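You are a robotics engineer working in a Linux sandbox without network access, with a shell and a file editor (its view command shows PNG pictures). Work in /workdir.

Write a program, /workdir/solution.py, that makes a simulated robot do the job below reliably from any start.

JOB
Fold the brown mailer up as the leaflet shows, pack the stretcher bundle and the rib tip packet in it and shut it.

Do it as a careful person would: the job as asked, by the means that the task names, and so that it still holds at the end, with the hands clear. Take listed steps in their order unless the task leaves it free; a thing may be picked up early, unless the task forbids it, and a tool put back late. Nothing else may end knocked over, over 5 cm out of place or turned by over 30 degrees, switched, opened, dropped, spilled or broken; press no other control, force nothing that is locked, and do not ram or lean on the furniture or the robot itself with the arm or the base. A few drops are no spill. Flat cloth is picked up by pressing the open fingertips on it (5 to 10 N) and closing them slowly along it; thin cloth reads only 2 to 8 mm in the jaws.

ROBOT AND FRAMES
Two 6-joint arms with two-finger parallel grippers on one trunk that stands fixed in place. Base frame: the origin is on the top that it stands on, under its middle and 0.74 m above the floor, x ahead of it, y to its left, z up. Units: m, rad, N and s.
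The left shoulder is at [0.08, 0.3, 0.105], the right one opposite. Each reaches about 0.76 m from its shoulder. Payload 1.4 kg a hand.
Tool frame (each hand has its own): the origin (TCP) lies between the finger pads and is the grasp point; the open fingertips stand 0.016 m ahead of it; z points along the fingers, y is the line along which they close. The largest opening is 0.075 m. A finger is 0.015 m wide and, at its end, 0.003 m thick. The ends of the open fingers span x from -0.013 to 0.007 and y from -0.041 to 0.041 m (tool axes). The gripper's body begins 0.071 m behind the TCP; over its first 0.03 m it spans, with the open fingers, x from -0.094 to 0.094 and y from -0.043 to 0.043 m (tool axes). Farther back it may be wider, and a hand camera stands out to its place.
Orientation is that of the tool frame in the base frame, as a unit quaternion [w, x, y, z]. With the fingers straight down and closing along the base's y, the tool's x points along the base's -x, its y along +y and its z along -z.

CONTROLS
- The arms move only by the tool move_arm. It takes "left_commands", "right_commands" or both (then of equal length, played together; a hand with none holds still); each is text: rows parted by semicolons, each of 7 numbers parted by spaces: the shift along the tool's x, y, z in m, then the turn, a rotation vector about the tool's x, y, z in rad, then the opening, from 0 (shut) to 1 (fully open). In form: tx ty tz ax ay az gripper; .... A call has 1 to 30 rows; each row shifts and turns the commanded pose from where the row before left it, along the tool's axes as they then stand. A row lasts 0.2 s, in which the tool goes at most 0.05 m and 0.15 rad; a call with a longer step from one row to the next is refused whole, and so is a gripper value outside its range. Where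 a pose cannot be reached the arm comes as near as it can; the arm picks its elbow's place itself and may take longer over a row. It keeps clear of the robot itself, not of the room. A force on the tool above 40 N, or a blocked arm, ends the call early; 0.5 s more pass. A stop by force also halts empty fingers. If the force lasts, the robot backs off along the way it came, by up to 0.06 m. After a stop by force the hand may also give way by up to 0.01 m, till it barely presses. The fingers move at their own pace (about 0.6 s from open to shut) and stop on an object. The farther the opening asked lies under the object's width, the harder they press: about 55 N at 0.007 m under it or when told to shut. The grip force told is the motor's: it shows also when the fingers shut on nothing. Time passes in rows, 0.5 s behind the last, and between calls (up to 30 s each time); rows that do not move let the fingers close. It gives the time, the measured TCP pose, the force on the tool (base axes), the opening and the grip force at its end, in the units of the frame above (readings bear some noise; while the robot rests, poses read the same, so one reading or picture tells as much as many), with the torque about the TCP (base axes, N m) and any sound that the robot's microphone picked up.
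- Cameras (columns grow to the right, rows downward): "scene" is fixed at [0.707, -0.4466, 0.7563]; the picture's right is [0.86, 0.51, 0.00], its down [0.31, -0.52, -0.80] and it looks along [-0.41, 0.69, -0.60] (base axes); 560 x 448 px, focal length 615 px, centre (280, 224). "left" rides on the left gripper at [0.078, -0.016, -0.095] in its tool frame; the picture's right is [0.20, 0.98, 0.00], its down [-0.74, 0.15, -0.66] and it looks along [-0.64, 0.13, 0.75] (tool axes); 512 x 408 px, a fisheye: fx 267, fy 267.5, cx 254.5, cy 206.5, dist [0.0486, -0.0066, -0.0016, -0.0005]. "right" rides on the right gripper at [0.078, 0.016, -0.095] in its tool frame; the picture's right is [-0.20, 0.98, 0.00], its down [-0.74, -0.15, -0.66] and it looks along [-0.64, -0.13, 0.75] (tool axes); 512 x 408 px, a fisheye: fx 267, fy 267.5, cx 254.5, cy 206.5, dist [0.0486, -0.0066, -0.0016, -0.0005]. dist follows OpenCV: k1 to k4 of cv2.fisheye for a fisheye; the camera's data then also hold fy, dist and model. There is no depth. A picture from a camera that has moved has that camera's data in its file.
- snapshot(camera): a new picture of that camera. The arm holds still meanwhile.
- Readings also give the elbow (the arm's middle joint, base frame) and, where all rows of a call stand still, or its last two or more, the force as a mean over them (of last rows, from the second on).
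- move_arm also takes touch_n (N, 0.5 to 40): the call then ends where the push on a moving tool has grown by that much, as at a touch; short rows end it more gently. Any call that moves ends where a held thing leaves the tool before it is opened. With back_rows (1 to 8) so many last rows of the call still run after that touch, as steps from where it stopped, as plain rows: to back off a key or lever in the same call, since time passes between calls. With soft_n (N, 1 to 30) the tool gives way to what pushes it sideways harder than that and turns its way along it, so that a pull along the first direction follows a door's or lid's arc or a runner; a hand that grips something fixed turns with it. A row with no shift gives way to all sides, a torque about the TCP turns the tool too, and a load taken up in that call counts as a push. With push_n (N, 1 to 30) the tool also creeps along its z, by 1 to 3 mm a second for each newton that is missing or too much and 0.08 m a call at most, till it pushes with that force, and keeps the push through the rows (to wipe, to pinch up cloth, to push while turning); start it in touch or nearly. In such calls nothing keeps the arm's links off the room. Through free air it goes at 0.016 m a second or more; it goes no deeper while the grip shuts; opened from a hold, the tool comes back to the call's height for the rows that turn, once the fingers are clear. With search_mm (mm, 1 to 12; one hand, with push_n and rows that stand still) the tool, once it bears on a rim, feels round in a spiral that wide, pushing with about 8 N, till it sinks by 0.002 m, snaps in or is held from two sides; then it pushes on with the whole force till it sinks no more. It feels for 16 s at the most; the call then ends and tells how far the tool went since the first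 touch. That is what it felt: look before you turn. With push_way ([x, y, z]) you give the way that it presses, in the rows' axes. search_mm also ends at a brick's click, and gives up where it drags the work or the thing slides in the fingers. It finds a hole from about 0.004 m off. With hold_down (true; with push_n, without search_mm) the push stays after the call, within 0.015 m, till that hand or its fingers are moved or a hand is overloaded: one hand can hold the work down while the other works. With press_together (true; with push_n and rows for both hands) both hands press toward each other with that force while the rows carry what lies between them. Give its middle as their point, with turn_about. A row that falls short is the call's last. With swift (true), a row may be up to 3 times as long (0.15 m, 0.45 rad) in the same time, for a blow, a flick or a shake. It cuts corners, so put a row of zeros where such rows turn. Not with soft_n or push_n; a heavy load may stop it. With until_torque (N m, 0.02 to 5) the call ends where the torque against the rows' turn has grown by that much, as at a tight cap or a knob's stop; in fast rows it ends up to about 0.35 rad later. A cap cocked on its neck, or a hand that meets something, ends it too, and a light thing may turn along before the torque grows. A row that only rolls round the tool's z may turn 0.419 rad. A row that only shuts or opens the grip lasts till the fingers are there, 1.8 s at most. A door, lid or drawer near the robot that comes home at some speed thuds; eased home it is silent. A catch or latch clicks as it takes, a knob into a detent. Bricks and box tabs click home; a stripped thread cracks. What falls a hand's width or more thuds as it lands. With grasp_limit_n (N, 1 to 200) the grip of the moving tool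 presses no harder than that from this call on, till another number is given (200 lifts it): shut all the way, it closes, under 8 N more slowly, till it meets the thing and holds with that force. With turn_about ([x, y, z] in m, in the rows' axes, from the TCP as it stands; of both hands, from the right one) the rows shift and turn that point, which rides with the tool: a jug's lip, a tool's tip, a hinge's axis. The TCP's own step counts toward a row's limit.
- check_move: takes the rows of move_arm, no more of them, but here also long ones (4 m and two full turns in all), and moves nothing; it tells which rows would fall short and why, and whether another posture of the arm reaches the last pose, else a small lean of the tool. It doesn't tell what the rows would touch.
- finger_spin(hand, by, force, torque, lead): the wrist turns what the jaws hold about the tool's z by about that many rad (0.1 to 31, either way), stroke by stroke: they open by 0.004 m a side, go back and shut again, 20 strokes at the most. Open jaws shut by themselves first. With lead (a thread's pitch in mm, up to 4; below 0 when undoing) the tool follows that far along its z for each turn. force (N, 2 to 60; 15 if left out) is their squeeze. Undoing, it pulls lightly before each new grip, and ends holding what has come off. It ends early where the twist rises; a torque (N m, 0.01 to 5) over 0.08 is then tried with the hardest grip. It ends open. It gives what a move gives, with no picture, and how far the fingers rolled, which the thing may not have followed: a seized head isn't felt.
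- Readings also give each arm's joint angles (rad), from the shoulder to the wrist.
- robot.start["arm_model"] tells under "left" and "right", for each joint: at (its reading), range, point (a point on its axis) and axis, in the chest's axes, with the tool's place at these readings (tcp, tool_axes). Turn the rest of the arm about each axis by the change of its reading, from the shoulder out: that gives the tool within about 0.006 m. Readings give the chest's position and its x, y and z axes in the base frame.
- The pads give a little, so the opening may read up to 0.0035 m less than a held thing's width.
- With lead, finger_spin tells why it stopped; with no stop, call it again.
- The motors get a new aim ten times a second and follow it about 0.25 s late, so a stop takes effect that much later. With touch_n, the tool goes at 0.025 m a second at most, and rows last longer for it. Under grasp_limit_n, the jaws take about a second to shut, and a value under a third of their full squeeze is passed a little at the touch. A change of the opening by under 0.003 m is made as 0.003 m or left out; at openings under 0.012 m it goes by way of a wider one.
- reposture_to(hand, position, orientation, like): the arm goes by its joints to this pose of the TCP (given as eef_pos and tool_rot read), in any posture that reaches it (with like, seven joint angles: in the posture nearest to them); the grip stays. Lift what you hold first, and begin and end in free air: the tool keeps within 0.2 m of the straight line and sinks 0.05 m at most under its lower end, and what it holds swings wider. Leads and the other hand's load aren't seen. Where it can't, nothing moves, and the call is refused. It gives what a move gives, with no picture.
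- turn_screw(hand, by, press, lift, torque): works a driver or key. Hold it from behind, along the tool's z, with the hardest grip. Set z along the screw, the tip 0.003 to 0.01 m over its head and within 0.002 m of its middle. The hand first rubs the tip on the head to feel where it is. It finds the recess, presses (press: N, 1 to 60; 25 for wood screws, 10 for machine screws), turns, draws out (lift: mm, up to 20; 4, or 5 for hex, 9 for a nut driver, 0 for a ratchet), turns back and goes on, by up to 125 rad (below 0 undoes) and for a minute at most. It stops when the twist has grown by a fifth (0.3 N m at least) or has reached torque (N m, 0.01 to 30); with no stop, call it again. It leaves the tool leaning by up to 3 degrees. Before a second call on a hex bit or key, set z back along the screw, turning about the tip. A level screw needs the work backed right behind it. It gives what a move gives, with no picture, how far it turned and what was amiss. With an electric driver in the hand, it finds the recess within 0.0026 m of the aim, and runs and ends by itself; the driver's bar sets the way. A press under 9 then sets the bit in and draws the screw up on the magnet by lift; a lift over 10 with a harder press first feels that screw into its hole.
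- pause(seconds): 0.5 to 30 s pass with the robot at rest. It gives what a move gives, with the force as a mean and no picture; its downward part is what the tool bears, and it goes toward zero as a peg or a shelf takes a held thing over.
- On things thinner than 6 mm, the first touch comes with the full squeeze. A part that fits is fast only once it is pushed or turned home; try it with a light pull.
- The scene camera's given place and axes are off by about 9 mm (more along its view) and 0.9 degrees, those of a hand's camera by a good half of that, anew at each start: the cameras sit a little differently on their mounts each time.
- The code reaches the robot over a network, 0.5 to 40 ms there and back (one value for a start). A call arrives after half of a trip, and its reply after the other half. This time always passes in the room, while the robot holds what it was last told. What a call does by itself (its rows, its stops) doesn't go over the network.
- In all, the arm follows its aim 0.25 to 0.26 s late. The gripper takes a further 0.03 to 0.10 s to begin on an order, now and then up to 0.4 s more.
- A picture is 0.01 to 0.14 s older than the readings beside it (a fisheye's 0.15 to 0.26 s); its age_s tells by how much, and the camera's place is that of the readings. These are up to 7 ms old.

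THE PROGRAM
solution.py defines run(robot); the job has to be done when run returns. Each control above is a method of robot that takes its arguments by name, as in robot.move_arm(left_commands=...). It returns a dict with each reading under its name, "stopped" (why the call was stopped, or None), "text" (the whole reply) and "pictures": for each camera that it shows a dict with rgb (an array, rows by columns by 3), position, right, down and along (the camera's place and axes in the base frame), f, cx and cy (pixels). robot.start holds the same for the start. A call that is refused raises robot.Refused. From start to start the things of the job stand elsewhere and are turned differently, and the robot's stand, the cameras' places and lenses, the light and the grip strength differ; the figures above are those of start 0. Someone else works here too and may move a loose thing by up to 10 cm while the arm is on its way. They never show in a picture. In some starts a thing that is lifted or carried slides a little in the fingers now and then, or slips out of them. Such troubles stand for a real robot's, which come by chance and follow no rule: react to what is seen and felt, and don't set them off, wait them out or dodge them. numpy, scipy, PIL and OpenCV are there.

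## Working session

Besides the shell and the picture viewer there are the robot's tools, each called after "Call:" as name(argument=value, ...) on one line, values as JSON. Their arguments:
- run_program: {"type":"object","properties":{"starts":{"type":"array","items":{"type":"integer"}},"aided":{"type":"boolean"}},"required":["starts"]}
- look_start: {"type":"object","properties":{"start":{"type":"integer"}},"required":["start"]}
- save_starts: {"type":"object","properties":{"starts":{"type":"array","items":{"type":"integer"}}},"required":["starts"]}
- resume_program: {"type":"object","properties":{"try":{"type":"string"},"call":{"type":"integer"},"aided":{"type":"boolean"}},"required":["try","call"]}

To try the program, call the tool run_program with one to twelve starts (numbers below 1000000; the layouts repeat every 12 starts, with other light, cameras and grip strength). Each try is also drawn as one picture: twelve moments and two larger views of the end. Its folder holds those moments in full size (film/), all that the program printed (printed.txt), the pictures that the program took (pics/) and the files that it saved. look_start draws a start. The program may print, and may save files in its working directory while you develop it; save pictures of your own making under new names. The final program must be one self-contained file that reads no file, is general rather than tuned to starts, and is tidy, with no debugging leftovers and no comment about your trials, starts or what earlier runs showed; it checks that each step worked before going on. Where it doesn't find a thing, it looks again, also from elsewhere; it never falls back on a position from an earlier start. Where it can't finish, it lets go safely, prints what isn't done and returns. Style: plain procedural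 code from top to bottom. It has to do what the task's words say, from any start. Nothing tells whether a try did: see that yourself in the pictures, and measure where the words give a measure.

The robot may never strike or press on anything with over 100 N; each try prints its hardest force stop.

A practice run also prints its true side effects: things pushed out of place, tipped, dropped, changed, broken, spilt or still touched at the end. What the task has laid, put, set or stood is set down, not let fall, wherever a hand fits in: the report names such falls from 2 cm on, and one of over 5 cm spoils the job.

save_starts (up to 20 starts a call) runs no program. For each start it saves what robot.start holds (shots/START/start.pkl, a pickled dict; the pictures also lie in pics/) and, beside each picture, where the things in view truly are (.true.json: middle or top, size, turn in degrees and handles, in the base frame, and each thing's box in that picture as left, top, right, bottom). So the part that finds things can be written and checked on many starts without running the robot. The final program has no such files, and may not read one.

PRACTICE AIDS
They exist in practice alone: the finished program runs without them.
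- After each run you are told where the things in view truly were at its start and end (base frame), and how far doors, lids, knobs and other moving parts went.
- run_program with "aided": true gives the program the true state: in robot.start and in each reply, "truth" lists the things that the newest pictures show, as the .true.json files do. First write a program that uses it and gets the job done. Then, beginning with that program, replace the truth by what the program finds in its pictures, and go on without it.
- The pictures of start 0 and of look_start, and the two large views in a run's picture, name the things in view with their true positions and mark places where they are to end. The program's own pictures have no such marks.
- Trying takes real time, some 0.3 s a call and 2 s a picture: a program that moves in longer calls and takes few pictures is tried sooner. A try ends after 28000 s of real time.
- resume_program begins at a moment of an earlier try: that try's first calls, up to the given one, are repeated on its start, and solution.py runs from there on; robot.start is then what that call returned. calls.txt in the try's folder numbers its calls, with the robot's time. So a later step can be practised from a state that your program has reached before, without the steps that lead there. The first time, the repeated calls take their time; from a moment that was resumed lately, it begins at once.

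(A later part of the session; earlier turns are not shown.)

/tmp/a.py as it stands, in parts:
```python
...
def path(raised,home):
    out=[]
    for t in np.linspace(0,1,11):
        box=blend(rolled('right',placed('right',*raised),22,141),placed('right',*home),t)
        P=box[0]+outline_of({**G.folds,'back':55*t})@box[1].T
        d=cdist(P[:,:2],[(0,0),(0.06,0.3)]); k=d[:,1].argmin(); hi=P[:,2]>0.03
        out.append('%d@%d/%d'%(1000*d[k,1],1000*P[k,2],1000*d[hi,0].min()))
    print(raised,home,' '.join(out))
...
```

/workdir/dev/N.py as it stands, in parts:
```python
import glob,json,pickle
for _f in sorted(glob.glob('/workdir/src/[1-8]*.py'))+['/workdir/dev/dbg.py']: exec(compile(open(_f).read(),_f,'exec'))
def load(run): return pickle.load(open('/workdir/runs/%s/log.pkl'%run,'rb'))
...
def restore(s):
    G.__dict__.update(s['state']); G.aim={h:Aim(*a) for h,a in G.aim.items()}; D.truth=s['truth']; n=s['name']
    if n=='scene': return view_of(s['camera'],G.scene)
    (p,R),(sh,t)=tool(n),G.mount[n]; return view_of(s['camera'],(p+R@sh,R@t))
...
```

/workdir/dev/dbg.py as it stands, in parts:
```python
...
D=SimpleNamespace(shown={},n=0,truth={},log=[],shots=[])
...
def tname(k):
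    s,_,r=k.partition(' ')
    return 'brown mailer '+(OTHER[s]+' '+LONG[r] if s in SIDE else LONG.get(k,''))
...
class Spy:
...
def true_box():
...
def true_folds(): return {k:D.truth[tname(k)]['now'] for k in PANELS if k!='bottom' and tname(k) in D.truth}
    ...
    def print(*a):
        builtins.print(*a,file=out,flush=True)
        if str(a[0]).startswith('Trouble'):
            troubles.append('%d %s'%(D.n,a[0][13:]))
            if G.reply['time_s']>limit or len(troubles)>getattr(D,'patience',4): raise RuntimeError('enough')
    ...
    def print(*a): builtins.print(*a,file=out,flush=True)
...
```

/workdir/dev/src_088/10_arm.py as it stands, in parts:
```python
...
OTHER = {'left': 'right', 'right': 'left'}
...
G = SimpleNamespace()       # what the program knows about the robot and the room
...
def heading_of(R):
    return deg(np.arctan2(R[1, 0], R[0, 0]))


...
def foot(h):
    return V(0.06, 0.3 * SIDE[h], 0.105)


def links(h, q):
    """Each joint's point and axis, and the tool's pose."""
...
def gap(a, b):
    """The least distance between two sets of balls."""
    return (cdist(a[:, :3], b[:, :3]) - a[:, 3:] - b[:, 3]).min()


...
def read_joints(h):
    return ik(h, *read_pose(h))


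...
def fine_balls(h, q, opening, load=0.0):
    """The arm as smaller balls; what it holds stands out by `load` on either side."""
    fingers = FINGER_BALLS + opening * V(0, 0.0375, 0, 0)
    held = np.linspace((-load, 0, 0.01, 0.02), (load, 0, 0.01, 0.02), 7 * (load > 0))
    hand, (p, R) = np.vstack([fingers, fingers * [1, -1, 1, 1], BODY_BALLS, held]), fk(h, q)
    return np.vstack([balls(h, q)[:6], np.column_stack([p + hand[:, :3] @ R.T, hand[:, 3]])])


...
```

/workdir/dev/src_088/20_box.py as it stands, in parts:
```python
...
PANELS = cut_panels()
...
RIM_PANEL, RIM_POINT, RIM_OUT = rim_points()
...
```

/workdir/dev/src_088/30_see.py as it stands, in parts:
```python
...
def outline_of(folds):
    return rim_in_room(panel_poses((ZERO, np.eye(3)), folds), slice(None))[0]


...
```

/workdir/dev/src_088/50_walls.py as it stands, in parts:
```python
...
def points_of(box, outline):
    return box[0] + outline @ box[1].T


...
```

```bash
cd /workdir && awk '/== 2 /{f=0} /start done/{f=1} f' runs/088_start70/log.txt | cut -c1-300; awk '/== 2 /{f=0} /== 0 /{f=1} f' runs/088_start82/log.txt | cut -c1-300; cat src/50_walls.py
```

```text
47 == start done t=97 box 245,-138,0 th 20 |
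   place [0. 0. 0.] 0 0
drag 0.079 27.4
   50 S 175/190 m0.00 moved 0 err [0 0 0] -0.0 
52 press box 245,-138,0 th 20 | | l tip [  3 200   4] err [3 0 1] 1deg w0.0 | r tip [-82  30   4] err [3 0 1] 1deg w0.0
53 press box 261,-142,0 th 24 | | l tip [  0 187   5] err [ 3 -2  1] 1deg w0.0 | r tip [-65  12   4] err [-2  3  0] 1deg w0.0
54 press box 282,-147,0 th 30 | | l tip [ -7 171   5] err [ 3 -3  0] 2deg w0.0 | r tip [-44 -11   3] err [-1  1  0] 1deg w0.0
55 press box 299,-151,0 th 35 | | l tip [-12 158   5] err [ 2 -2  0] 1deg w0.0 | r tip [-26 -29   3] err [-2  1 -1] 1deg w0.0
56 press box 309,-152,0 th 39 | | l tip [-15 149   5] err [1 0 0] 1deg w0.0 | r tip [-14 -40   3] err [-2  1  0] 0deg w0.0
57 press box 310,-152,0 th 39 | | l tip [-15 149   5] err [ 1 -1  0] 0deg w0.0 | r tip [-12 -41   3] err [ 0 -1  0] 1deg w0.0
   61 S 292/348 m0.01 moved 18 err [0 0 0] 0.1 
drag 0.018 8.3
   64 S 180/220 m0.00 moved 1 err [1 0 0] 0.3 
66 press box 310,-152,0 th 39 | | l tip [  2 199   4] err [ 2 -1  1] 0deg w0.0 | r tip [-84 -74   2] err [ 1  1 -1] 1deg w0.0
67 press box 313,-150,0 th 41 | | l tip [ -2 199   4] err [-1  0  1] 1deg w0.0 | r tip [-76 -76   1] err [-1  1 -1] 1deg w0.0
68 press box 317,-147,0 th 43 | | l tip [ -6 198   4] err [-2  0  0] 1deg w0.0 | r tip [-69 -79   1] err [-3  2  0] 1deg w0.0
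69 press box 321,-144,0 th 45 | | l tip [ -8 197   4] err [-1 -1  0] 1deg w0.0 | r tip [-59 -83   1] err [0 1 0] 1deg w0.0
70 press box 323,-143,0 th 46 | | l tip [-10 197   4] err [-1 -1  0] 1deg w0.0 | r tip [-54 -84   1] err [0 0 0] 1deg w0.0
71 press box 324,-142,0 th 46 | | l tip [-10 196   4] err [-1 -1  0] 1deg w0.0 | r tip [-52 -85   1] err [2 0 0] 1deg w0.0
   75 S 294/346 m0.01 moved 2 err [0 0 0] 0.4 
drag 0.002 1.1
   77 L 117/141 m0.01 moved 1 err [ 1 -1  0] 0.6  dq [ 0.  -0.   0.  -0.  -0.2 -0.4]
78 before pinch box 324,-142,0 th 46 | | l tip [ 86 -64   6] err [1 4 5] 1deg w34.0
   place [0. 0. 0.] 0 -5
81 fold box 294,-136,4 th 2 pitch -3 roll 0 |fw=143 bw=3 Lfe=-11 Rfe=-11 | l tip [-49 -34  26] err [ 9 -2  8] 2deg w2.5
82 held box 293,-136,0 th 3 |fw=148 Lfe=-28 Rfe=-28 | l tip [ 35 -61  19] err [7 6 1] 2deg w2.3
   87 S 397/437 m0.01 moved 5 err [ 1 -1  0] -0.0 
87 == 0 the front wall done t=220 box 282,-143,0 th 0 |fw=88 Lfe=-14? Rfe=-14
   89 R 137/163 m0.01 moved 2 err [-1  0  0] 0.7  dq [-0.1 -0.  -0.  -0.2  0.1  0.2]
90 before pinch box 282,-143,0 th 0 | | r tip [56  3 35] err [ 1 -1  4] 1deg w38.0
   place [ 10. -50.   0.] -10 -56
   place [20. 10.  0.] 0 -22
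   place [ 20. -50.   0.] -5 -56
   place [10. 10.  0.] -5 -17
   place [ 20. -50.   0.] -5 -56
92 raised box 325,-137,52 th -19 pitch -1 roll 18 |Row=8 Rwt=4 Riw=3 | r tip [ 98 -21  85] err [ 0 -3 -4] 1deg w2.3
   93 S 285/324 m0.00 moved 3 err [4 3 3] -0.3 
   96 L 292/362 m0.04 moved 2 err [5 3 1] -1.0  dq [-0.   0.  -0.   0.2  0.3 -0.5]
97 before pinch box 325,-137,52 th -19 pitch -1 roll 18 | | l tip [-93 109  -4] err [-3  1 -5] 1deg w37.4
100 down box 311,-173,3 th -9 |bw=53 Lbe=7 Llw=5 | l tip [-100   46  -40] err [-7  3 -3] 3deg w2.2 | r tip [ 51 -31  -9] err [2 8 1] 4deg w2.5
105 fold box 318,-184,7 th -14 pitch 8 roll -2 |bw=143 Lbe=-15 Llw=-11 | l tip [-15 110  26] err [7 2 7] 3deg w2.2
   111 S 256/299 m0.03 moved 15 err [ 0 -3  0] -0.3 Rlw+38
111 == 1 the back wall done t=298 box 301,-184,0 th -16 |fw=88 bw=74 Lfe=-13? Rfe=-13 Rbe=-2 Rlw=-38
   place [ 10. -50.   0.] -5 -52
   113 R 160/176 m0.01 moved 6 err [1 3 0] 0.1 Rlw+38 dq [-0.2 -0.2 -0.2  0.3  0.   0.5]
114 before pinch box 301,-184,0 th -16 | | r tip [ 58 -44  36] err [ 3 -1  4] 1deg w37.4
   117 S 277/317 m0.04 moved 11 err [ 0 -3  0] -1.0 Rlw+38
   119 L 200/260 m0.01 moved 2 err [-1 -4  0] -0.8 Rlw+38 dq [-0.1 -0.3 -0.2  0.2  0.3  0.4]
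120 at ear box 279,-143,0 th -14 |fw=91 | l tip [ 80 132  34] err [0 1 6] 0deg w0.0
121 ear box 285,-143,0 th -17 |Lfe=172 | l tip [55 65 38] err [ 9  1 10] 3deg w0.0
   124 L 48/66 m0.02 moved 5 err [-4  0  0] -0.7 Rlw+38 dq [ 0.1 -0.1 -0.  -0.2 -0.5 -0.1]
125 at ear box 285,-143,0 th -16 |Lfe=91 | l tip [-86 137  24] err [-4  6  1] 1deg w0.0
126 ear box 282,-143,0 th -15 |bw=47 Lbe=172 | l tip [-71  69  24] err [-17   2   0] 5deg w0.0
   129 S 304/337 m0.04 moved 2 err [ 1 -1  0] -0.5 Rlw+38
89 == 0 the front wall done t=232 box 276,-152,0 th -1 |fw=88? Lfe=-13? Rfe=-13
   91 R 152/177 m0.01 moved 0 err [-1  0  0] 0.8  dq [-0.  -0.1 -0.1 -0.3  0.  -0.1]
92 before pinch box 276,-152,0 th -1 | | r tip [58  5 36] err [3 1 5] 1deg w38.0
   place [ 10. -60.   0.] -5 -62
   place [30. 20.  0.] 0 -37
   place [ 10. -60.   0.] -5 -63
   place [30. 20.  0.] 0 -37
   place [ 10. -60.   0.] -5 -63
94 raised box 345,-128,50 th -14 pitch 1 roll 21 |Rbe=4 Row=11 Rwt=5 | r tip [124   4  84] err [-3 -2 -5] 2deg w2.4
   95 S 204/246 m0.01 moved 8 err [1 0 1] -0.5 
   98 L 98/169 m0.10 moved 2 err [-2  0  1] -1.6  dq [-0.3  0.  -0.1 -0.1  1.  -0.4]
99 before pinch box 346,-129,50 th -14 pitch -0 roll 21 |Riw=5? | l tip [-93 109  -3] err [-2  0 -4] 1deg w37.2
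102 down box 315,-182,0 th -9 |fw=91 bw=51 l=-2 Lbe=4 Llw=6 | l tip [-103   33  -30] err [3 5 3] 3deg w2.4 | r tip [ 39 -49   3] err [11 12  0] 4deg w2.4
107 fold box 299,-189,8 th -17 pitch 6 roll -2 |fw=88 bw=144 Lbe=-15 Llw=-8 Rlw=-19? | l tip [-12 110  26] err [10  2  7] 4deg w2.4
   113 S 313/381 m0.02 moved 21 err [ 1 -1  0] 0.0 Rlw+19
113 == 1 the back wall done t=318 box 281,-195,0 th -20 |fw=87 bw=75? Lfe=-13? Lbe=-2? Rfe=-13 Rbe=-4 Rlw=-19
   place [  0. -50.   0.] -10 -60
   115 R 172/198 m0.01 moved 2 err [0 1 0] 0.6 Rlw+19 dq [-0.1 -0.1 -0.2 -0.1 -0.3  0.4]
116 before pinch box 281,-195,0 th -20 | | r tip [ 56 -44  38] err [ 0 -1  5] 1deg w37.6
   119 S 204/242 m0.03 moved 6 err [ 1 -1  0] 0.1 Rlw+19
   121 L 188/244 m0.01 moved 3 err [-2 -3  0] -0.3 Rlw+19 dq [-0.2 -0.2 -0.2  0.   0.3  0.7]
122 at ear box 263,-144,0 th -19 |fw=90 | l tip [ 82 134  35] err [2 3 7] 1deg w0.0
123 ear box 270,-145,0 th -21 |Lfe=172 | l tip [59 68 41] err [12  4 12] 4deg w0.0
   126 L 54/66 m0.03 moved 4 err [-6  2  0] -1.2 Rlw+19 dq [ 0.1 -0.3 -0.2  0.  -0.7 -0.3]
127 at ear box 270,-145,0 th -20 |Lfe=91 | l tip [-84 136  26] err [-3  4  3] 0deg w0.0
128 ear box 266,-145,0 th -19 |bw=46 Lbe=171 | l tip [-69  70  25] err [-16   3   1] 4deg w0.0
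   131 S 207/261 m0.03 moved 3 err [ 0 -1  0] 0.2 Lfe-6 Lbe+4 Rlw+18
# ---------------------------------------------------------------- the front and back walls

def spring(angle):
    """The moment (N m) that bends a long crease to this angle for the first time."""
    return 0.004 * angle + 0.04 * (angle > 0)


def blend(a, b, t):
    """A pose of the mailer on the way from one to another."""
    return between(Aim(*a), Aim(*b), float(np.clip(t, 0, 1)))[:2]


def points_of(box, outline):
    return box[0] + outline @ box[1].T


def free_space(points):
    """How much more room than they need points of the mailer have beside the board and, if high up, the robot."""
    posts = cdist(points[:, :2], [(0, 0), foot('left')[:2], foot('right')[:2]])
    posts[:, 1:] -= np.clip(points[:, 2:] - 0.115, 0.009, 0.03)    # above its shoulder, an arm leans out
    return min(np.interp(cdist(points, G.board[:, :3]).min(), (0, 0.012, 0.02), (-0.03, -0.002, 0)),
               np.min(posts[points[:, 2] > 0.03], initial=1) - 0.056)


def find_place(box, work, sweep=None, ahead=(-2, 0, 1), turns=range(-4, 5), avoid=None):
    """The pose nearest to `box` that has room for the mailer, or the points it will `sweep`, and for some aims on it.

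    The mailer also keeps away from the balls in `avoid`."""
    (c, B), outline = G.box, outline_of(G.folds)[::3]

    def worth(change):
        p, R = box[0] + change * [1, 1, 0], Rz(change[2] / 0.12) @ box[1]
        points = sweep((p, R)) if sweep else points_of((p, R), outline)
        gaps = [free_space(points), 0 if avoid is None else gap(np.insert(points, 3, 0.025, 1), avoid)]
        for h, aim in work:
            aim = Aim(p + R @ B.T @ (aim.p - c), R @ B.T @ aim.R, None, R @ B.T @ aim.force, R @ B.T @ aim.torque)
            gaps += [room(h, aim) - 0.012, gap(fine_balls(h, ik(h, aim.p, aim.R), 0.3), G.board) - 0.006]
        return 10 * min(0, *gaps) - np.linalg.norm(change), (p, R)

    best = worth(ZERO)
    for change in sorted(itertools.product(ahead, range(-10, 11), turns), key=np.linalg.norm):
        if -np.linalg.norm(change) / 100 > best[0]:
            best = max(best, worth(V(*change) / 100), key=lambda found: found[0])
    print('   place', (1000 * (best[1][0] - box[0])).round(), round(heading_of(best[1][1]) - heading_of(box[1])), round(1000 * best[0]))  # dbg
    return best[1]


PRESS_POINTS = np.array([(x, s * y, 3) for s in (-1, 1) for x, y in
                         ((0, 200), (0, 133), (0, 75), (-35, 85), (85, 75), (-85, 75), (-85, 30), (82, 120), (-82, 120),
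                          (-170, 65), (-178, 113))]) / 1000


def pressing(point, R, box):
    return Aim(box[0] + box[1] @ point - R @ TIP, R, 0.0)


def drag_holds(target):
    """For each hand a place to press on the blank and a turn of the tool that leave room all the way to a target."""
    boxes = [blend(G.box, target, t) for t in (0, 0.5, 1)]
    turns = [downward(heading, lean, toward) for heading in range(0, 360, 45)
             for lean, toward in ((0, 0), (20, 0), (20, 70), (20, -70), (15, 140), (15, -140))]
    holds = {h: [] for h in SIDE}
    for point in PRESS_POINTS:
        if max((c + B @ point)[0] for c, B in boxes) < G.edge - 0.025:
            for h in SIDE:
                found = []
                for R in turns:
                    aims = [pressing(point, R, box) for box in boxes]
                    spare = room(h, shifted(aims[0], 0.04 * Z))
                    if spare > 0.03:
                        found.append((min(spare, *(room(h, aim) for aim in aims + [shifted(aims[2], 0.04 * Z)])), point, R, aims))
                holds[h] += [f for f in sorted(found, key=lambda f: -f[0])[:6] if f[0] > 0.03]
    best = (0, None)
    for left in holds['left']:
        for right in holds['right']:
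            span = np.linalg.norm(left[1] - right[1])
            worth = min(left[0], right[0], 0.07) + min(span, 0.3) / 5
            if span > 0.18 and worth > best[0] and all(apart(a, b) > 0.035 for a, b in zip(left[3], right[3])):
                best = worth, {'left': left[1:3], 'right': right[1:3]}
    return best[1]


def drag(holds, target, push=7.0):
    """Press on the flat blank with both hands and slide it to a target, unless it has been moved meanwhile."""
    def press(box, rub, felt):
        """Each hand's hold is set right, along the axes `felt`, by where its fingers have come to rest."""
        aims = {h: pressing(*holds[h], box) for h in SIDE}
        move(0.012, **{h: [aims[h]._replace(force=rub[h] - push * Z)] for h in SIDE})
        lags = {h: aims[h].p - tool(h)[0] for h in SIDE}
        holds.update({h: (point - box[1].T @ lags[h] * felt, R) for h, (point, R) in holds.items()})
        st('press', *SIDE)
        return lags

    for h in SIDE:
        swing(h, shifted(pressing(*holds[h], G.box), 0.04 * Z))
    before = G.box
    if observe() and gap_between(before, G.box)[0] > 0.015:
        return
    G.box = before
    move(0.01, **{h: [shifted(pressing(*holds[h], G.box), -0.003 * Z)] for h in SIDE})
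    for _ in range(4):
        if all(lag[2] < 0.0015 for lag in press(G.box, dict.fromkeys(SIDE, ZERO), X + Y + Z).values()):
            break
    rub = {h: 0.6 * push * unit(pressing(*holds[h], target).p - tool(h)[0]) for h in SIDE}
    for t in (0.3, 0.6, 0.85, 1, 1):
        for h, lag in press(blend(G.box, target, t), rub, Z).items():
            rub[h] = np.clip(rub[h] + 150 * lag * [1, 1, 0], -10, 10)
    aims = {h: pressing(*holds[h], target) for h in SIDE}
    move(0.01, **{h: [aims[h]._replace(force=-push * Z / 2), shifted(aims[h], 0.04 * Z)] for h in SIDE})
    G.box = target


def drag_toward(goal):
    """Slide the blank as far toward a goal as the hands' reach and the board allow."""
    outline = outline_of(G.folds)[::3]
    needed = free_space(points_of(G.box, outline)) - 0.002
    for shift, turn in ((1, 1), (1, 0.6), (0.6, 0.6), (0.6, 0.3), (0.3, 0.3), (0.6, 0), (0.3, 0), (0, 0.3)):
        target = blend(G.box, goal, shift)[0], blend(G.box, goal, turn)[1]
        if all(free_space(points_of(blend(G.box, target, t), outline)) > needed for t in np.linspace(0.1, 1, 10)):
            holds = drag_holds(target)
            if holds:
                return drag(holds, target)
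    raise Failed('the hands find no way to slide the blank')


def edge_place():
    """Where the front wall can be pinched, with room for the blank to turn there."""
    def sweep(box):
        return np.vstack([points_of((box[0], Rz(-SIDE[G.first] * rad(turn)) @ box[1]), outline) for turn in range(0, 31, 5)])

    outline = outline_of(G.folds)[::3]
    return find_place(placed(G.first, G.edge - 0.04, 0.14, np.interp(G.edge, (0.3, 0.43), (-43, -52))), [], sweep, [0], [0])


def drag_to_edge():
    """Slide the blank until a corner of its front wall stands out over the table's edge."""
    goal = edge_place()
    for tries in range(8):
        shift, turn = gap_between(G.box, goal)
        print('drag', round(shift, 3), round(turn, 1))  # dbg
        if shift < 0.012 and turn < 3.5 + tries / 3:
            return
        drag_toward(goal)
        for h in SIDE:
            park(h)
        find_mailer()
    raise Failed('the blank could not be brought to the edge of the table')


def on_front(h, angle, y, lean, grip=None, depth=44, press=0.0, moment=0.0, box=None):
    """The aim that pinches the front wall, standing at `angle`, `depth` mm from its crease."""
    up, inward = V(cosd(angle), 0, sind(angle)), V(-sind(angle), 0, cosd(angle))
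    R = frame(sind(lean) * Y - cosd(lean) * up, inward)
    torque = np.cross(-depth / 1000 * up, -press * Z) - moment * Y
    return on_box(h, V(54, y, 1.5) + depth * up, R, grip, -press * Z, torque, box=box)


def check_pinch(h):
    p, R = tool(h)
    shift, turn = gap_between((p, R), G.aim[h])
    if not 0.001 < width(h) < 0.007:
        raise Failed('the %s hand has no hold of the card' % h)
    if shift > 0.035 or turn > 12:
        raise Failed('the %s hand is held back' % h)


def take(h, pinch, *names, distance=0.07, rise=0.0, tilted=False):
    """Look from close by, then pinch the card; `pinch` gives the aim for what is known of the mailer."""
    swing(h, shifted(backed(pinch(), distance), rise * Z))
    sight(h, *names, tilted=tilted)
    go(h, *[backed(pinch(), distance)] * (3 if rise else 1), pinch(), step=0.018)
    st('before pinch', h)
    set_grip(h, 0)
    check_pinch(h)


def leave(h, distance=0.06):
    """Stop pressing, let go, draw back and park."""
    slack = G.aim[h]._replace(force=ZERO, torque=ZERO)
    go(h, slack, slack, slack._replace(grip=max(0.45, G.grip[h])), grasp_limit_n=200)
    go(h, slack, backed(slack, distance), step=0.025)
    park(h)
    if G.holder == h:
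        G.holder = None


def fold_front():
    """Fold the front wall far over and hold it there for a while, so that it then stands upright."""
    h = G.first
    if G.folds['front'] < 60:
        drag_to_edge()

    def pinch():
        aim = on_front(h, G.folds['front'], 60, 38, 0.45)
        return aim._replace(R=aim.R @ Rz(rad(-4) * SIDE[h]))

    take(h, pinch, distance=0.066, rise=0.1)
    home = find_place(placed(h, min(0.28, G.edge - 0.04), 0.14, 0), [(h, on_front(h, a, 60, 38)) for a in (90, 145)])
    start = G.folds['front']
    go(h, *(on_front(h, a, 60, 38, press=2 + spring(a) / 0.1, moment=spring(a), box=blend(G.box, home, (a - max(40, start)) / 65))
            for a in np.arange(148, start, -5)[::-1]), step=0.02)
    st('fold', h)
    G.box, G.folds['front'] = home, 60
    check_pinch(h)
    G.reply = G.robot.pause(seconds=30)
    st('held', h)
    go(h, *(on_front(h, a, 60, 38, press=(a - 80) / 10, moment=(a - 88) / 100) for a in range(138, 87, -10)), step=0.02)
    G.folds.update({'front': 88, 'left front ear': -14, 'right front ear': -14})
    leave(h)
    observe()


def on_back_ear(h, angle, grip=None, press=0.0, moment=0.0, box=None):
    """The aim that pinches the hand's own back ear, and the wing beside it, with the back wall at `angle`."""
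    up, outward = V(-cosd(angle), 0, sind(angle)), V(-sind(angle), 0, -cosd(angle))
    bent = turned(-rad(np.interp(angle, (115, 150), (0, 14))) * up)
    R = bent @ frame(sind(57) * Y - cosd(57) * up, outward)
    torque = np.cross(0.035 * Y - 0.046 * up, -press * Z) + moment * Y
    return on_box(h, V(-54, -97, 1.5) + 46 * up - 23 * bent @ Y, R, grip, -press * Z, torque, box=box)


def back_way(h):
    return [on_back_ear(h, a, None, 3 + spring(a) / 0.1, spring(a)) for a in range(60, 156, 5)]


def rolled(h, box, angle, pivot):
    """The mailer with a hand's own side lifted, turned about a line `pivot` mm beyond its middle."""
    point, R = for_hand(h, pivot / 1000 * Y, Rx(-rad(angle)))
    return box[0] + box[1] @ (point - R @ point), box[1] @ R


def way_down(h, tipped, home):
    """The tipped mailer's poses on its way down to the table, each with the share of that way.

    Its far side is lifted first, since the table bends the ear and the flap there up into each other's way."""
    lifted = rolled(h, tipped, -8, -120)
    return [(0, lifted)] + [(t, blend(lifted, home, t)) for t in np.linspace(0.2, 1, 5)]


def back_places(h):
    """Where the blank is tipped, and where its back wall is folded; on the way the lid rises past the robot."""
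    outlines = [outline_of({**G.folds, 'back': 55 * t})[::3] for t, _ in way_down(h, G.box, G.box)]

    def sweep(raised, home):
        way = way_down(h, rolled(h, raised, 22, 141), home)
        return np.vstack([points_of(box, outline) for (_, box), outline in zip(way, outlines)])

    pinch, folding = on_back_ear(h, 0, box=rolled(h, G.box, 22, 141)), [(h, aim) for aim in back_way(h)[1::6]]
    tipping = [(h, pinch), (h, backed(pinch, 0.05))]
    usual = placed(h, min(0.29, G.edge - 0.025), 0.125, 8)
    home = find_place(usual, folding, lambda box: points_of(box, outlines[-1]))
    for _ in range(2):
        raised = find_place(placed(h, 0.325, 0.13, 15), tipping, lambda box: sweep(box, home), range(-2, 4))
        home = find_place(usual, folding, lambda box: sweep(raised, box), range(-2, 1 + int((G.edge - usual[0][0] - 0.01) * 100)))
    return raised, home


def fold_back():
    """One hand tips the blank by its front wall, so that the other can pinch the back ear and fold the wall by it."""
    h, g = G.first, OTHER[G.first]

    def handle(box, press=0.0):
        return on_front(g, 88, 0, 25, press=press, box=box)

    take(g, lambda: handle(G.box)._replace(grip=0.5))
    G.holder = g
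    raised, home = back_places(h)
    go(g, *(handle(rolled(h, blend(G.box, raised, t), 25 * t, 141)) for t in np.linspace(0.2, 1, 5)), step=0.015)
    st('raised', g)
    check_pinch(g)
    p, R = rolled(h, raised, 22, 141)
    G.box = p + (tool(g)[0] - G.aim[g].p) * [1, 1, 0], R
    G.folds.update({g + ' outer': 12, g + ' top': 6, g + ' inner': 5})
    observe(tilted=True)
    take(h, lambda: on_back_ear(h, G.folds['back'], 0.5), distance=0.05, tilted=True)
    way = [(t, max(0, G.folds['back']) * (1 - t) + 55 * t, box) for t, box in way_down(h, G.box, home)]
    move(0.012, **{h: [on_back_ear(h, a, None, 2 * t ** 3 + spring(a) / 0.1, spring(a), box) for t, a, box in way],
                   g: [handle(box, 3 * t ** 3) for t, a, box in way]})
    st('down', h, g)
    G.box = home
    G.folds.update({'back': 55, g + ' outer': 0, g + ' top': 0, g + ' inner': 0})
    check_pinch(h)
    leave(g)
    go(h, *back_way(h), step=0.02)
    st('fold', h)
    check_pinch(h)
    go(h, *(on_back_ear(h, a, press=(a - 80) / 10, moment=(a - 85) / 100) for a in range(145, 84, -10)), step=0.02)
    G.folds['back'] = 74
    leave(h)
    observe()
```

```bash
cd /workdir/dev && cat > c15.py <<'E'
import sys; sys.path.insert(0,'/workdir/dev')
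from N import *
np.set_printoptions(linewidth=200,suppress=True)
for run in sys.argv[1:]:
    L=load(run); print(run)
    S=[s for s in L['shots'] if s['tag']=='the back wall']
    restore(S[0]); g=OTHER[G.first]
    for e in L['log']:
        if S[1]['n']<=e['n']<=S[-1]['n']:
            D.truth=e['truth']; G.reply=e['r']; box=true_box(); F=true_folds(); w=F.pop(g+' wing',0)
            pts=points_of(box,outline_of(F)); k=list(PANELS).index(g+' wing'); P=pts[RIM_PANEL==k]
            q=read_joints(g)+G.calibrated[g]; po=links(g,q)[0]
            up=np.linspace(po[1],po[2],12); d=cdist(P,up)
            i,j=np.unravel_index(d.argmin(),d.shape)
            print(e['n'],'box',box[0].round(3),round(heading_of(box[1])),'bw',F['back'],'w',w,D.truth[tname(g+' wing')]['n'],'q',q[:3].round(2),'upper',round(1000*d.min()),P[i].round(3),j,'foot',round(1000*cdist(P[:,:2],[foot(g)[:2]]).min()),'arm',round(1000*gap(np.insert(P,3,0,1),fine_balls(g,q,0.5))))
E
python3 c15.py 088_start70 088_start82 088_start94 088_start178
```

```text
088_start70
94 box [ 0.325 -0.137  0.052] -19 bw -0.7 w 1.0 87 q [ 0.13 -0.01  2.07] upper 140 [ 0.116 -0.209  0.002] 0 foot 104 arm 173
95 box [ 0.325 -0.137  0.052] -19 bw -0.7 w 1.0 87 q [ 0.13 -0.01  2.08] upper 141 [ 0.116 -0.209  0.001] 0 foot 104 arm 173
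97 box [ 0.325 -0.137  0.052] -19 bw -0.7 w 1.0 87 q [ 0.13 -0.01  2.08] upper 141 [ 0.116 -0.209  0.001] 0 foot 104 arm 173
98 box [ 0.326 -0.137  0.051] -20 bw 1.0 w 1.0 87 q [ 0.13 -0.01  2.08] upper 141 [ 0.113 -0.208  0.001] 0 foot 105 arm 174
99 box [ 0.311 -0.168  0.016] -11 bw 39.5 w 1.0 87 q [0.26 0.13 1.95] upper 47 [ 0.123 -0.276  0.115] 1 foot 68 arm 134
100 box [ 0.311 -0.173  0.003] -9 bw 52.6 w 1.0 87 q [0.26 0.15 1.97] upper 66 [ 0.149 -0.286  0.122] 1 foot 89 arm 122
101 box [ 0.313 -0.173  0.   ] -9 bw 52.9 w 1.0 87 q [0.26 0.15 1.97] upper 68 [ 0.15  -0.288  0.117] 1 foot 91 arm 120
102 box [ 0.313 -0.173  0.   ] -9 bw 52.9 w 1.0 87 q [0.19 0.1  1.84] upper 69 [ 0.15  -0.288  0.117] 1 foot 90 arm 135
103 box [ 0.313 -0.173  0.   ] -9 bw 53.0 w 1.0 87 q [-0.85  0.22  1.56] upper 79 [ 0.15  -0.292  0.116] 1 foot 91 arm 179
104 box [ 0.318 -0.184  0.   ] -13 bw 127.2 w 1.0 87 q [-0.85  0.22  1.56] upper 214 [ 0.283 -0.302  0.063] 0 foot 222 arm 169
105 box [ 0.318 -0.184  0.007] -14 bw 143.4 w 1.0 87 q [-0.85  0.22  1.56] upper 233 [ 0.299 -0.291  0.054] 0 foot 240 arm 181
106 box [ 0.301 -0.183  0.002] -16 bw 85.9 w 1.0 87 q [-0.85  0.22  1.56] upper 119 [ 0.198 -0.307  0.141] 2 foot 138 arm 148
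107 box [ 0.301 -0.184  0.   ] -16 bw 78.6 w 1.0 87 q [-0.85  0.22  1.56] upper 104 [ 0.181 -0.3    0.14 ] 2 foot 121 arm 155
108 box [ 0.301 -0.184  0.   ] -16 bw 74.4 w 1.0 87 q [-0.85  0.22  1.56] upper 96 [ 0.171 -0.297  0.138] 2 foot 111 arm 160
109 box [ 0.301 -0.184  0.   ] -16 bw 74.4 w -38.0 109 q [-0.86  0.22  1.56] upper 96 [ 0.171 -0.297  0.138] 2 foot 111 arm 160
110 box [ 0.301 -0.184  0.   ] -16 bw 74.4 w -38.0 110 q [-0.85  0.22  1.56] upper 96 [ 0.171 -0.297  0.138] 2 foot 111 arm 160
088_start82
96 box [ 0.345 -0.128  0.05 ] -14 bw -0.3 w 1.0 89 q [0.15 0.12 1.93] upper 141 [ 0.122 -0.212 -0.   ] 0 foot 107 arm 171
97 box [ 0.346 -0.128  0.05 ] -14 bw -0.3 w 1.0 89 q [0.15 0.12 1.93] upper 143 [ 0.123 -0.212 -0.001] 0 foot 108 arm 171
99 box [ 0.346 -0.129  0.05 ] -14 bw -0.3 w 1.0 89 q [0.15 0.12 1.93] upper 143 [ 0.124 -0.214 -0.003] 0 foot 107 arm 171
100 box [ 0.347 -0.13   0.049] -14 bw -0.2 w 1.0 89 q [0.15 0.12 1.93] upper 142 [ 0.125 -0.216 -0.002] 0 foot 106 arm 171
101 box [ 0.316 -0.17   0.009] -10 bw 43.7 w 1.0 89 q [0.24 0.12 1.97] upper 53 [ 0.131 -0.287  0.096] 0 foot 72 arm 134
102 box [ 0.315 -0.182  0.   ] -9 bw 50.6 w 1.0 89 q [0.25 0.12 2.01] upper 65 [ 0.145 -0.288  0.114] 1 foot 86 arm 118
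103 box [ 0.315 -0.181  0.   ] -8 bw 51.3 w 1.0 89 q [0.25 0.12 2.01] upper 69 [ 0.149 -0.286  0.117] 1 foot 90 arm 107
104 box [ 0.313 -0.182  0.   ] -9 bw 51.9 w 1.0 89 q [0.17 0.05 1.89] upper 67 [ 0.147 -0.288  0.117] 1 foot 87 arm 125
105 box [ 0.313 -0.182  0.   ] -9 bw 52.2 w 1.0 89 q [-1.03  0.21  1.57] upper 80 [ 0.148 -0.3    0.115] 1 foot 88 arm 185
106 box [ 0.3  -0.19  0.  ] -15 bw 127.4 w -19.4 106 q [-1.03  0.21  1.57] upper 195 [ 0.261 -0.31   0.065] 0 foot 201 arm 195
107 box [ 0.299 -0.189  0.008] -17 bw 144.0 w -19.4 106 q [-1.03  0.21  1.57] upper 212 [ 0.276 -0.304  0.056] 0 foot 215 arm 208
108 box [ 0.281 -0.194  0.003] -20 bw 85.9 w -19.4 106 q [-1.03  0.21  1.57] upper 95 [ 0.169 -0.31   0.142] 2 foot 109 arm 162
109 box [ 0.281 -0.195  0.   ] -20 bw 79.4 w -19.4 106 q [-1.03  0.21  1.57] upper 83 [ 0.155 -0.303  0.141] 2 foot 95 arm 170
110 box [ 0.281 -0.195  0.   ] -20 bw 75.1 w -19.4 106 q [-1.03  0.21  1.57] upper 76 [ 0.145 -0.299  0.138] 2 foot 85 arm 175
111 box [ 0.281 -0.195  0.   ] -20 bw 75.1 w -19.4 111 q [-1.03  0.21  1.57] upper 76 [ 0.145 -0.299  0.138] 2 foot 85 arm 175
112 box [ 0.281 -0.195  0.   ] -20 bw 75.1 w -19.4 112 q [-1.03  0.21  1.57] upper 76 [ 0.145 -0.299  0.138] 2 foot 85 arm 175
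088_start94
97 box [ 0.345 -0.135  0.051] -15 bw -0.5 w 1.1 90 q [0.12 0.12 1.93] upper 140 [ 0.121 -0.215 -0.   ] 0 foot 104 arm 174
98 box [ 0.345 -0.135  0.051] -15 bw -0.5 w 1.1 90 q [0.12 0.12 1.93] upper 141 [ 0.121 -0.215 -0.001] 0 foot 105 arm 174
100 box [ 0.345 -0.135  0.051] -15 bw -0.5 w 1.1 90 q [0.12 0.12 1.93] upper 141 [ 0.121 -0.214 -0.001] 0 foot 105 arm 175
101 box [ 0.346 -0.134  0.05 ] -16 bw 0.8 w 1.1 90 q [0.12 0.12 1.93] upper 143 [ 0.122 -0.214 -0.003] 0 foot 107 arm 176
102 box [ 0.31  -0.164  0.012] -11 bw 44.5 w 1.1 90 q [0.26 0.13 1.96] upper 48 [ 0.124 -0.277  0.103] 0 foot 68 arm 136
103 box [ 0.305 -0.17   0.   ] -9 bw 52.7 w 1.1 90 q [0.27 0.13 2.  ] upper 61 [ 0.142 -0.285  0.117] 1 foot 83 arm 122
104 box [ 0.306 -0.17   0.   ] -9 bw 52.7 w 1.1 90 q [0.27 0.13 2.  ] upper 62 [ 0.143 -0.285  0.117] 1 foot 84 arm 119
105 box [ 0.306 -0.17   0.   ] -9 bw 52.8 w 1.1 90 q [0.2  0.06 1.88] upper 64 [ 0.144 -0.289  0.116] 1 foot 84 arm 131
106 box [ 0.306 -0.171  0.   ] -9 bw 52.9 w 1.1 90 q [-0.85  0.21  1.57] upper 74 [ 0.144 -0.29   0.116] 1 foot 84 arm 180
107 box [ 0.305 -0.183  0.   ] -13 bw 127.7 w 1.1 90 q [-0.85  0.21  1.57] upper 202 [ 0.271 -0.301  0.062] 0 foot 210 arm 166
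108 box [ 0.304 -0.183  0.007] -15 bw 143.7 w 1.1 90 q [-0.85  0.21  1.57] upper 219 [ 0.284 -0.29   0.052] 0 foot 224 arm 174
109 box [ 0.288 -0.183  0.002] -16 bw 85.7 w 1.1 90 q [-0.86  0.21  1.57] upper 106 [ 0.184 -0.305  0.143] 2 foot 124 arm 148
110 box [ 0.288 -0.183  0.   ] -16 bw 78.6 w 1.1 90 q [-0.86  0.21  1.57] upper 92 [ 0.168 -0.3    0.14 ] 2 foot 108 arm 156
111 box [ 0.288 -0.183  0.   ] -16 bw 74.8 w 1.1 90 q [-0.86  0.21  1.57] upper 85 [ 0.159 -0.297  0.138] 2 foot 99 arm 161
112 box [ 0.288 -0.183  0.   ] -16 bw 74.8 w 1.0 112 q [-0.86  0.21  1.57] upper 85 [ 0.159 -0.297  0.138] 2 foot 99 arm 161
113 box [ 0.288 -0.183  0.   ] -16 bw 74.8 w 1.0 113 q [-0.86  0.21  1.57] upper 85 [ 0.159 -0.297  0.138] 2 foot 99 arm 161
088_start178
95 box [ 0.344 -0.137  0.049] -15 bw -0.4 w 1.0 88 q [0.12 0.13 1.92] upper 138 [ 0.12  -0.218  0.   ] 0 foot 102 arm 176
96 box [ 0.344 -0.137  0.049] -15 bw -0.4 w 1.0 88 q [0.12 0.13 1.92] upper 139 [ 0.119 -0.217 -0.001] 0 foot 102 arm 176
98 box [ 0.346 -0.139  0.048] -14 bw -0.4 w 1.0 88 q [0.12 0.13 1.92] upper 138 [ 0.122 -0.221 -0.001] 0 foot 101 arm 174
99 box [ 0.347 -0.14   0.047] -15 bw 0.3 w 1.0 88 q [0.12 0.13 1.92] upper 139 [ 0.124 -0.223 -0.003] 0 foot 100 arm 176
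100 box [ 0.313 -0.166  0.007] -11 bw 45.6 w 1.0 88 q [0.26 0.13 1.97] upper 50 [ 0.126 -0.279  0.097] 0 foot 70 arm 137
101 box [ 0.31  -0.173  0.   ] -10 bw 52.9 w 1.0 88 q [0.27 0.13 2.  ] upper 64 [ 0.145 -0.289  0.116] 1 foot 86 arm 121
102 box [ 0.311 -0.175  0.   ] -10 bw 52.9 w 1.0 88 q [0.27 0.13 2.  ] upper 65 [ 0.146 -0.287  0.117] 1 foot 86 arm 115
103 box [ 0.31  -0.175  0.   ] -11 bw 52.9 w 1.0 88 q [0.2  0.07 1.87] upper 64 [ 0.143 -0.288  0.116] 1 foot 84 arm 130
104 box [ 0.31  -0.176  0.   ] -10 bw 53.0 w 1.0 88 q [-0.85  0.22  1.57] upper 75 [ 0.145 -0.292  0.116] 1 foot 85 arm 179
105 box [ 0.31  -0.181  0.   ] -12 bw 127.8 w 1.0 88 q [-0.85  0.22  1.57] upper 210 [ 0.278 -0.3    0.062] 0 foot 217 arm 169
106 box [ 0.308 -0.18   0.007] -14 bw 143.4 w 1.0 88 q [-0.85  0.22  1.57] upper 224 [ 0.29  -0.288  0.053] 0 foot 230 arm 179
107 box [ 0.295 -0.184  0.   ] -15 bw 86.0 w 1.0 88 q [-0.85  0.22  1.56] upper 116 [ 0.195 -0.307  0.143] 2 foot 135 arm 146
108 box [ 0.295 -0.184  0.   ] -15 bw 78.6 w 1.0 88 q [-0.86  0.22  1.56] upper 100 [ 0.177 -0.303  0.14 ] 2 foot 117 arm 152
109 box [ 0.296 -0.184  0.   ] -15 bw 74.9 w 1.0 88 q [-0.86  0.22  1.57] upper 94 [ 0.169 -0.298  0.141] 2 foot 110 arm 156
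110 box [ 0.296 -0.184  0.   ] -15 bw 74.9 w -2.6 110 q [-0.86  0.22  1.56] upper 94 [ 0.169 -0.298  0.141] 2 foot 110 arm 157
111 box [ 0.296 -0.184  0.   ] -15 bw 74.9 w -2.6 111 q [-0.86  0.22  1.56] upper 94 [ 0.169 -0.298  0.141] 2 foot 110 arm 157
```

```bash
cd /workdir && awk '/== 12 /{f=1} f' runs/088_start70/log.txt | cut -c1-170 | sed -n 5,32p; awk '/== 12 /{f=1} f' runs/088_start65/log.txt | cut -c1-170 | sed -n 5,75p; cat dev/c11.py
```

```text
   386 L 164/206 m0.01 moved 3 err [ 1 -2  0] 1.2 lt-3 dq [-0.  -0.1 -0.  -0.1  0.  -0.5]
387 arc box 272,-36,0 th 1 |l=6 lt=86 | l tip [-27  15 160] err [0 0 6] 1deg w55.8
388 follow [0. 0. 0.] box 272,-36,0 th 1 |l=11 lt=95 | l tip [-12  17 149] err [ 2  2 -2] 1deg w51.8
389 follow [-0.7  0.   0.5] box 272,-36,0 th 1 |l=17 | l tip [ -5  17 144] err [ 1  2 -1] 1deg w52.0
390 follow [-0.9 -0.3  0.5] box 272,-36,0 th 1 |l=23 lt=98 | l tip [  3  16 137] err [2 1 0] 1deg w51.8
391 follow [-1.1 -0.7  0.4] box 272,-36,0 th 1 |l=30 lt=101 | l tip [  8  15 129] err [ 1  0 -1] 1deg w52.0
392 follow [-1.3 -0.6  0.8] box 272,-36,0 th 1 |l=35 lt=103 | l tip [ 14  16 121] err [ 1  1 -1] 1deg w52.0
393 follow [-1.5 -0.8  0.9] box 272,-36,0 th 1 |l=42 lt=105 | l tip [ 18  16 112] err [ 1  1 -1] 1deg w52.0
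394 follow [-1.6 -1.   1.1] box 272,-36,0 th 1 |l=48 lt=109 | l tip [ 20  15 103] err [-1  0 -1] 1deg w48.4
   395 S 214/233 m0.05 moved 2 err [ 3 -1  0] 0.4 
396 follow [0. 0. 0.] box 272,-36,0 th 1 |l=53 lt=108 | l tip [24 16 98] err [ 2  1 -3] 1deg w48.4
   lid angle 56 r 68
397 follow [-0.4  0.   0.7] box 272,-36,0 th 1 |l=59 | l tip [26 16 90] err [ 3  1 -3] 1deg w48.4
   lid angle 61 r 66
398 follow [-0.8  0.   1.3] box 259,-35,0 th 2 |l=68 | l tip [18 19 78] err [-7  3 -6] 2deg w48.4
   lid angle 65 r 57
399 follow [0.3 0.1 2.8] box 259,-35,0 th 2 |lt=104 | l tip [21 18 78] err [-6  3  0] 2deg w47.9
   lid angle 66 r 61
400 follow [ 1.  -0.6  2.7] box 259,-35,0 th 2 | | l tip [22 17 78] err [-6  2  4] 1deg w47.7
   lid angle 65 r 62
401 follow [ 1.8 -1.6  1.5] box 259,-36,0 th 2 | | l tip [22 16 79] err [-5  1  4] 1deg w47.7
   lid angle 65 r 63
402 follow [ 2.4 -2.3  0.4] box 259,-36,0 th 2 | | l tip [22 16 78] err [-5  1  4] 1deg w47.7
   lid angle 66 r 63
Trouble with the lid: the lid did not come down.
step[0]; attempt(*step); save('%d %s'%(k,step[0]))
                   ~~~~~~~^^^^^^^
  File "solution.py", line 1967, in attempt
   357 R 140/159 m0.01 moved 2 err [1 6 0] -0.1  dq [ 0.1 -0.  -0.   0.1 -0.1 -0.1]
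358 arc box 237,29,0 th -3 |l=6 lt=78 | r tip [-29 -13 162] err [-1  1  8] 1deg w56.0
359 follow [0. 0. 0.] box 237,29,0 th -3 |l=11 lt=90 | r tip [-13 -17 151] err [ 1 -2  0] 1deg w52.2
360 follow [-0.1  0.5 -0.2] box 237,29,0 th -3 |l=17 | r tip [ -4 -17 145] err [ 2 -2  0] 1deg w52.2
361 follow [-0.4  1.  -0.4] box 237,29,0 th -3 |l=23 lt=94 | r tip [  2 -17 138] err [ 1 -2  0] 1deg w52.2
362 follow [-0.5  1.6 -0.8] box 237,29,0 th -3 |l=30 lt=96 | r tip [  9 -16 129] err [ 2 -1 -1] 1deg w52.2
363 follow [-0.9  1.8 -0.7] box 237,29,0 th -3 |l=36 lt=99 | r tip [ 14 -16 120] err [ 1 -1 -1] 1deg w52.2
364 follow [-1.2  1.9 -0.4] box 237,29,0 th -3 |l=42 lt=101 | r tip [ 17 -15 112] err [ 0  0 -2] 1deg w52.2
365 follow [-1.3  1.7  0.1] box 237,29,0 th -3 |l=49 lt=106 | r tip [ 20 -15 103] err [-1  0 -1] 1deg w48.5
   366 S 241/326 m0.02 moved 2 err [-1  5  0] 0.0 lt+3
367 follow [0. 0. 0.] box 237,29,0 th -3 |l=51 | r tip [ 23 -16  99] err [ 1 -1 -2] 1deg w48.8
   lid angle 54 r 67
368 follow [-0.2 -0.   0.5] box 237,29,0 th -3 |l=57 | r tip [ 24 -15  91] err [ 0  0 -1] 1deg w48.8
   lid angle 59 r 65
369 follow [-0.3 -0.2  0.9] box 237,29,0 th -3 | | r tip [ 26 -15  89] err [0 0 5] 1deg w48.5
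   lid angle 60 r 68
370 follow [-0.3  0.7 -0.7] box 237,29,0 th -3 |fw=91 | r tip [ 26 -14  88] err [-1  1  9] 1deg w49.0
   lid angle 60 r 69
371 follow [-0.5  2.  -3.5] box 237,29,0 th -3 |lt=108 | r tip [ 25 -14  86] err [-2  1 11] 1deg w49.5
   lid angle 61 r 68
372 follow [-0.5  3.1 -6.3] box 237,29,0 th -3 | | r tip [ 26 -14  85] err [-2  1 11] 1deg w49.5
   lid angle 62 r 68
373 follow [-0.4  3.  -6.3] box 237,29,0 th -3 | | r tip [ 26 -14  85] err [-2  1 11] 1deg w49.5
   lid angle 62 r 68
Trouble with the lid: the lid did not come down.
373 FAILED box 237,29,0 th -3 |fw=91 bw=91 l=57 lt=108 Lfe=90? Lbe=90? Low=90 Lwt=82 Liw=97 Llw=89 Rfe=90 Rbe=90 Row=90? Rwt=81 Riw=99 Rlw=88 | l tip [-108  525  116] err
  ! 375 stopped stopped in row 1 (right hand): the held thing left the tool; the commanded pose is now the measured one
   380 S 330/399 m0.03 moved 6 err [0 5 0] 0.6 
   place [0. 0. 0.] 0 0
   382 R 247/283 m0.05 moved 1 err [0 4 0] 1.0  dq [-0.  -0.  -0.   0.1 -0.1  0.7]
383 arc box 233,29,0 th -3 |fw=89 l=62 lt=105 | r tip [  7 -20 120] err [-6 -4 -8] 3deg w56.3
384 follow [0. 0. 0.] box 233,29,0 th -3 |l=67 | r tip [  7 -23 105] err [-9 -8 -8] 3deg w52.0
385 follow [1.  0.9 0.7] box 233,29,0 th -3 |l=76 lt=101 | r tip [ 18 -19  94] err [-3 -4 -9] 2deg w49.0
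   386 S 219/276 m0.03 moved 1 err [-1  5  0] 0.1 lt+9
387 follow [0. 0. 0.] box 233,29,0 th -3 |l=80 lt=98 | r tip [ 13 -24  87] err [ -9  -8 -13] 4deg w49.0
   lid angle 57 r 53
388 follow [ 0.9 -0.2  2.9] box 233,29,0 th -3 | | r tip [ 20 -18  88] err [-4 -3 -5] 1deg w49.0
   lid angle 59 r 60
389 follow [ 1.4 -0.2  3.9] box 233,29,0 th -3 |l=86 lt=94 | r tip [ 24 -16  83] err [-2 -1 -1] 1deg w49.0
   lid angle 64 r 63
390 follow [ 1.7 -0.2  4.1] box 233,29,0 th -3 |l=89 lt=90 | r tip [ 25 -15  78] err [-2  0  0] 1deg w49.0
   lid angle 67 r 64
391 follow [0. 0. 0.] box 233,29,0 th -3 |l=92 lt=88 | r tip [ 27 -15  73] err [ 1  0 -2] 1deg w49.0
   lid angle 73 r 63
392 follow [-0.1 -0.5  0.8] box 233,29,0 th -3 | | r tip [ 27 -17  71] err [-2 -2 -6] 2deg w49.0
   lid angle 77 r 60
393 follow [ 0.1 -1.1  2.6] box 238,25,0 th -2 | | r tip [ 27 -22  68] err [ -7  -6 -10] 3deg w57.8
   lid angle 81 r 54
394 follow [ 0.7 -1.3  4.7] box 250,21,0 th -1 | | r tip [ 36 -27  65] err [ -4 -11 -14] 5deg w65.8
   lid angle 90 r 57
395 follow [ 0.5 -0.7  6.9] box 256,23,0 th 0 | | r tip [ 43 -21  67] err [-1 -5 -4] 2deg w69.8
   lid angle 89 r 62
396 follow [0.5 0.3 7. ] box 256,23,0 th 0 | | r tip [ 46 -19  66] err [ 1 -3  1] 1deg w69.8
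   lid angle 90 r 65
397 follow [0.5 1.9 5.7] box 256,23,0 th 0 | | r tip [ 44 -18  65] err [ 0 -3  0] 1deg w69.8
   lid angle 91 r 63
   401 S 416/480 m0.02 moved 23 err [0 6 0] 0.6 l-5
401 == 13 the lid done t=922 box 256,23,0 th 0 |fw=89? bw=91? l=92? lt=88? Lfe=90? Lbe=90? Low=90? Lwt=83? Liw=97? Llw=89? Rfe=90? Rbe=90? Row=90? Rwt=81 Riw=98? Rlw=89?
403 == linger done t=954 box 256,23,0 th 0 |fw=89? bw=91? l=92? lt=88? Lfe=90? Lbe=90? Low=90? Lwt=83? Liw=97? Llw=89? Rfe=90? Rbe=90? Row=90? Rwt=81 Riw=98? Rlw=89?
from dry import *
import N
for k in (0,1,2,5,10):
    setup(k); h=G.first; G.folds.update({'front':88}); G.box=placed(h,min(.28,G.edge-.04),.14,0); PL.clear(); D.tag='the back'
    raised,home=back_places(h)
    out=[]
    for t,box in way_down(h,rolled(h,raised,22,141),home):
        P=points_of(box,outline_of({**G.folds,'back':55*t})); d=cdist(P[:,:2],[foot(OTHER[h])[:2]])[:,0]; d[P[:,2]<.03]=9
        out.append('%d@z%d'%(1000*d.min(),1000*P[d.argmin(),2]))
    a=on_back_ear(h,55,box=home)
    print(k,'raised',(1000*raised[0][:2]).round(),round(heading_of(raised[1])),'home',(1000*home[0][:2]).round(),round(heading_of(home[1])),out,'handboard',round(1000*gap(fine_balls(h,ik(h,a.p,a.R),.3),G.board)),PL[-2:])
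```

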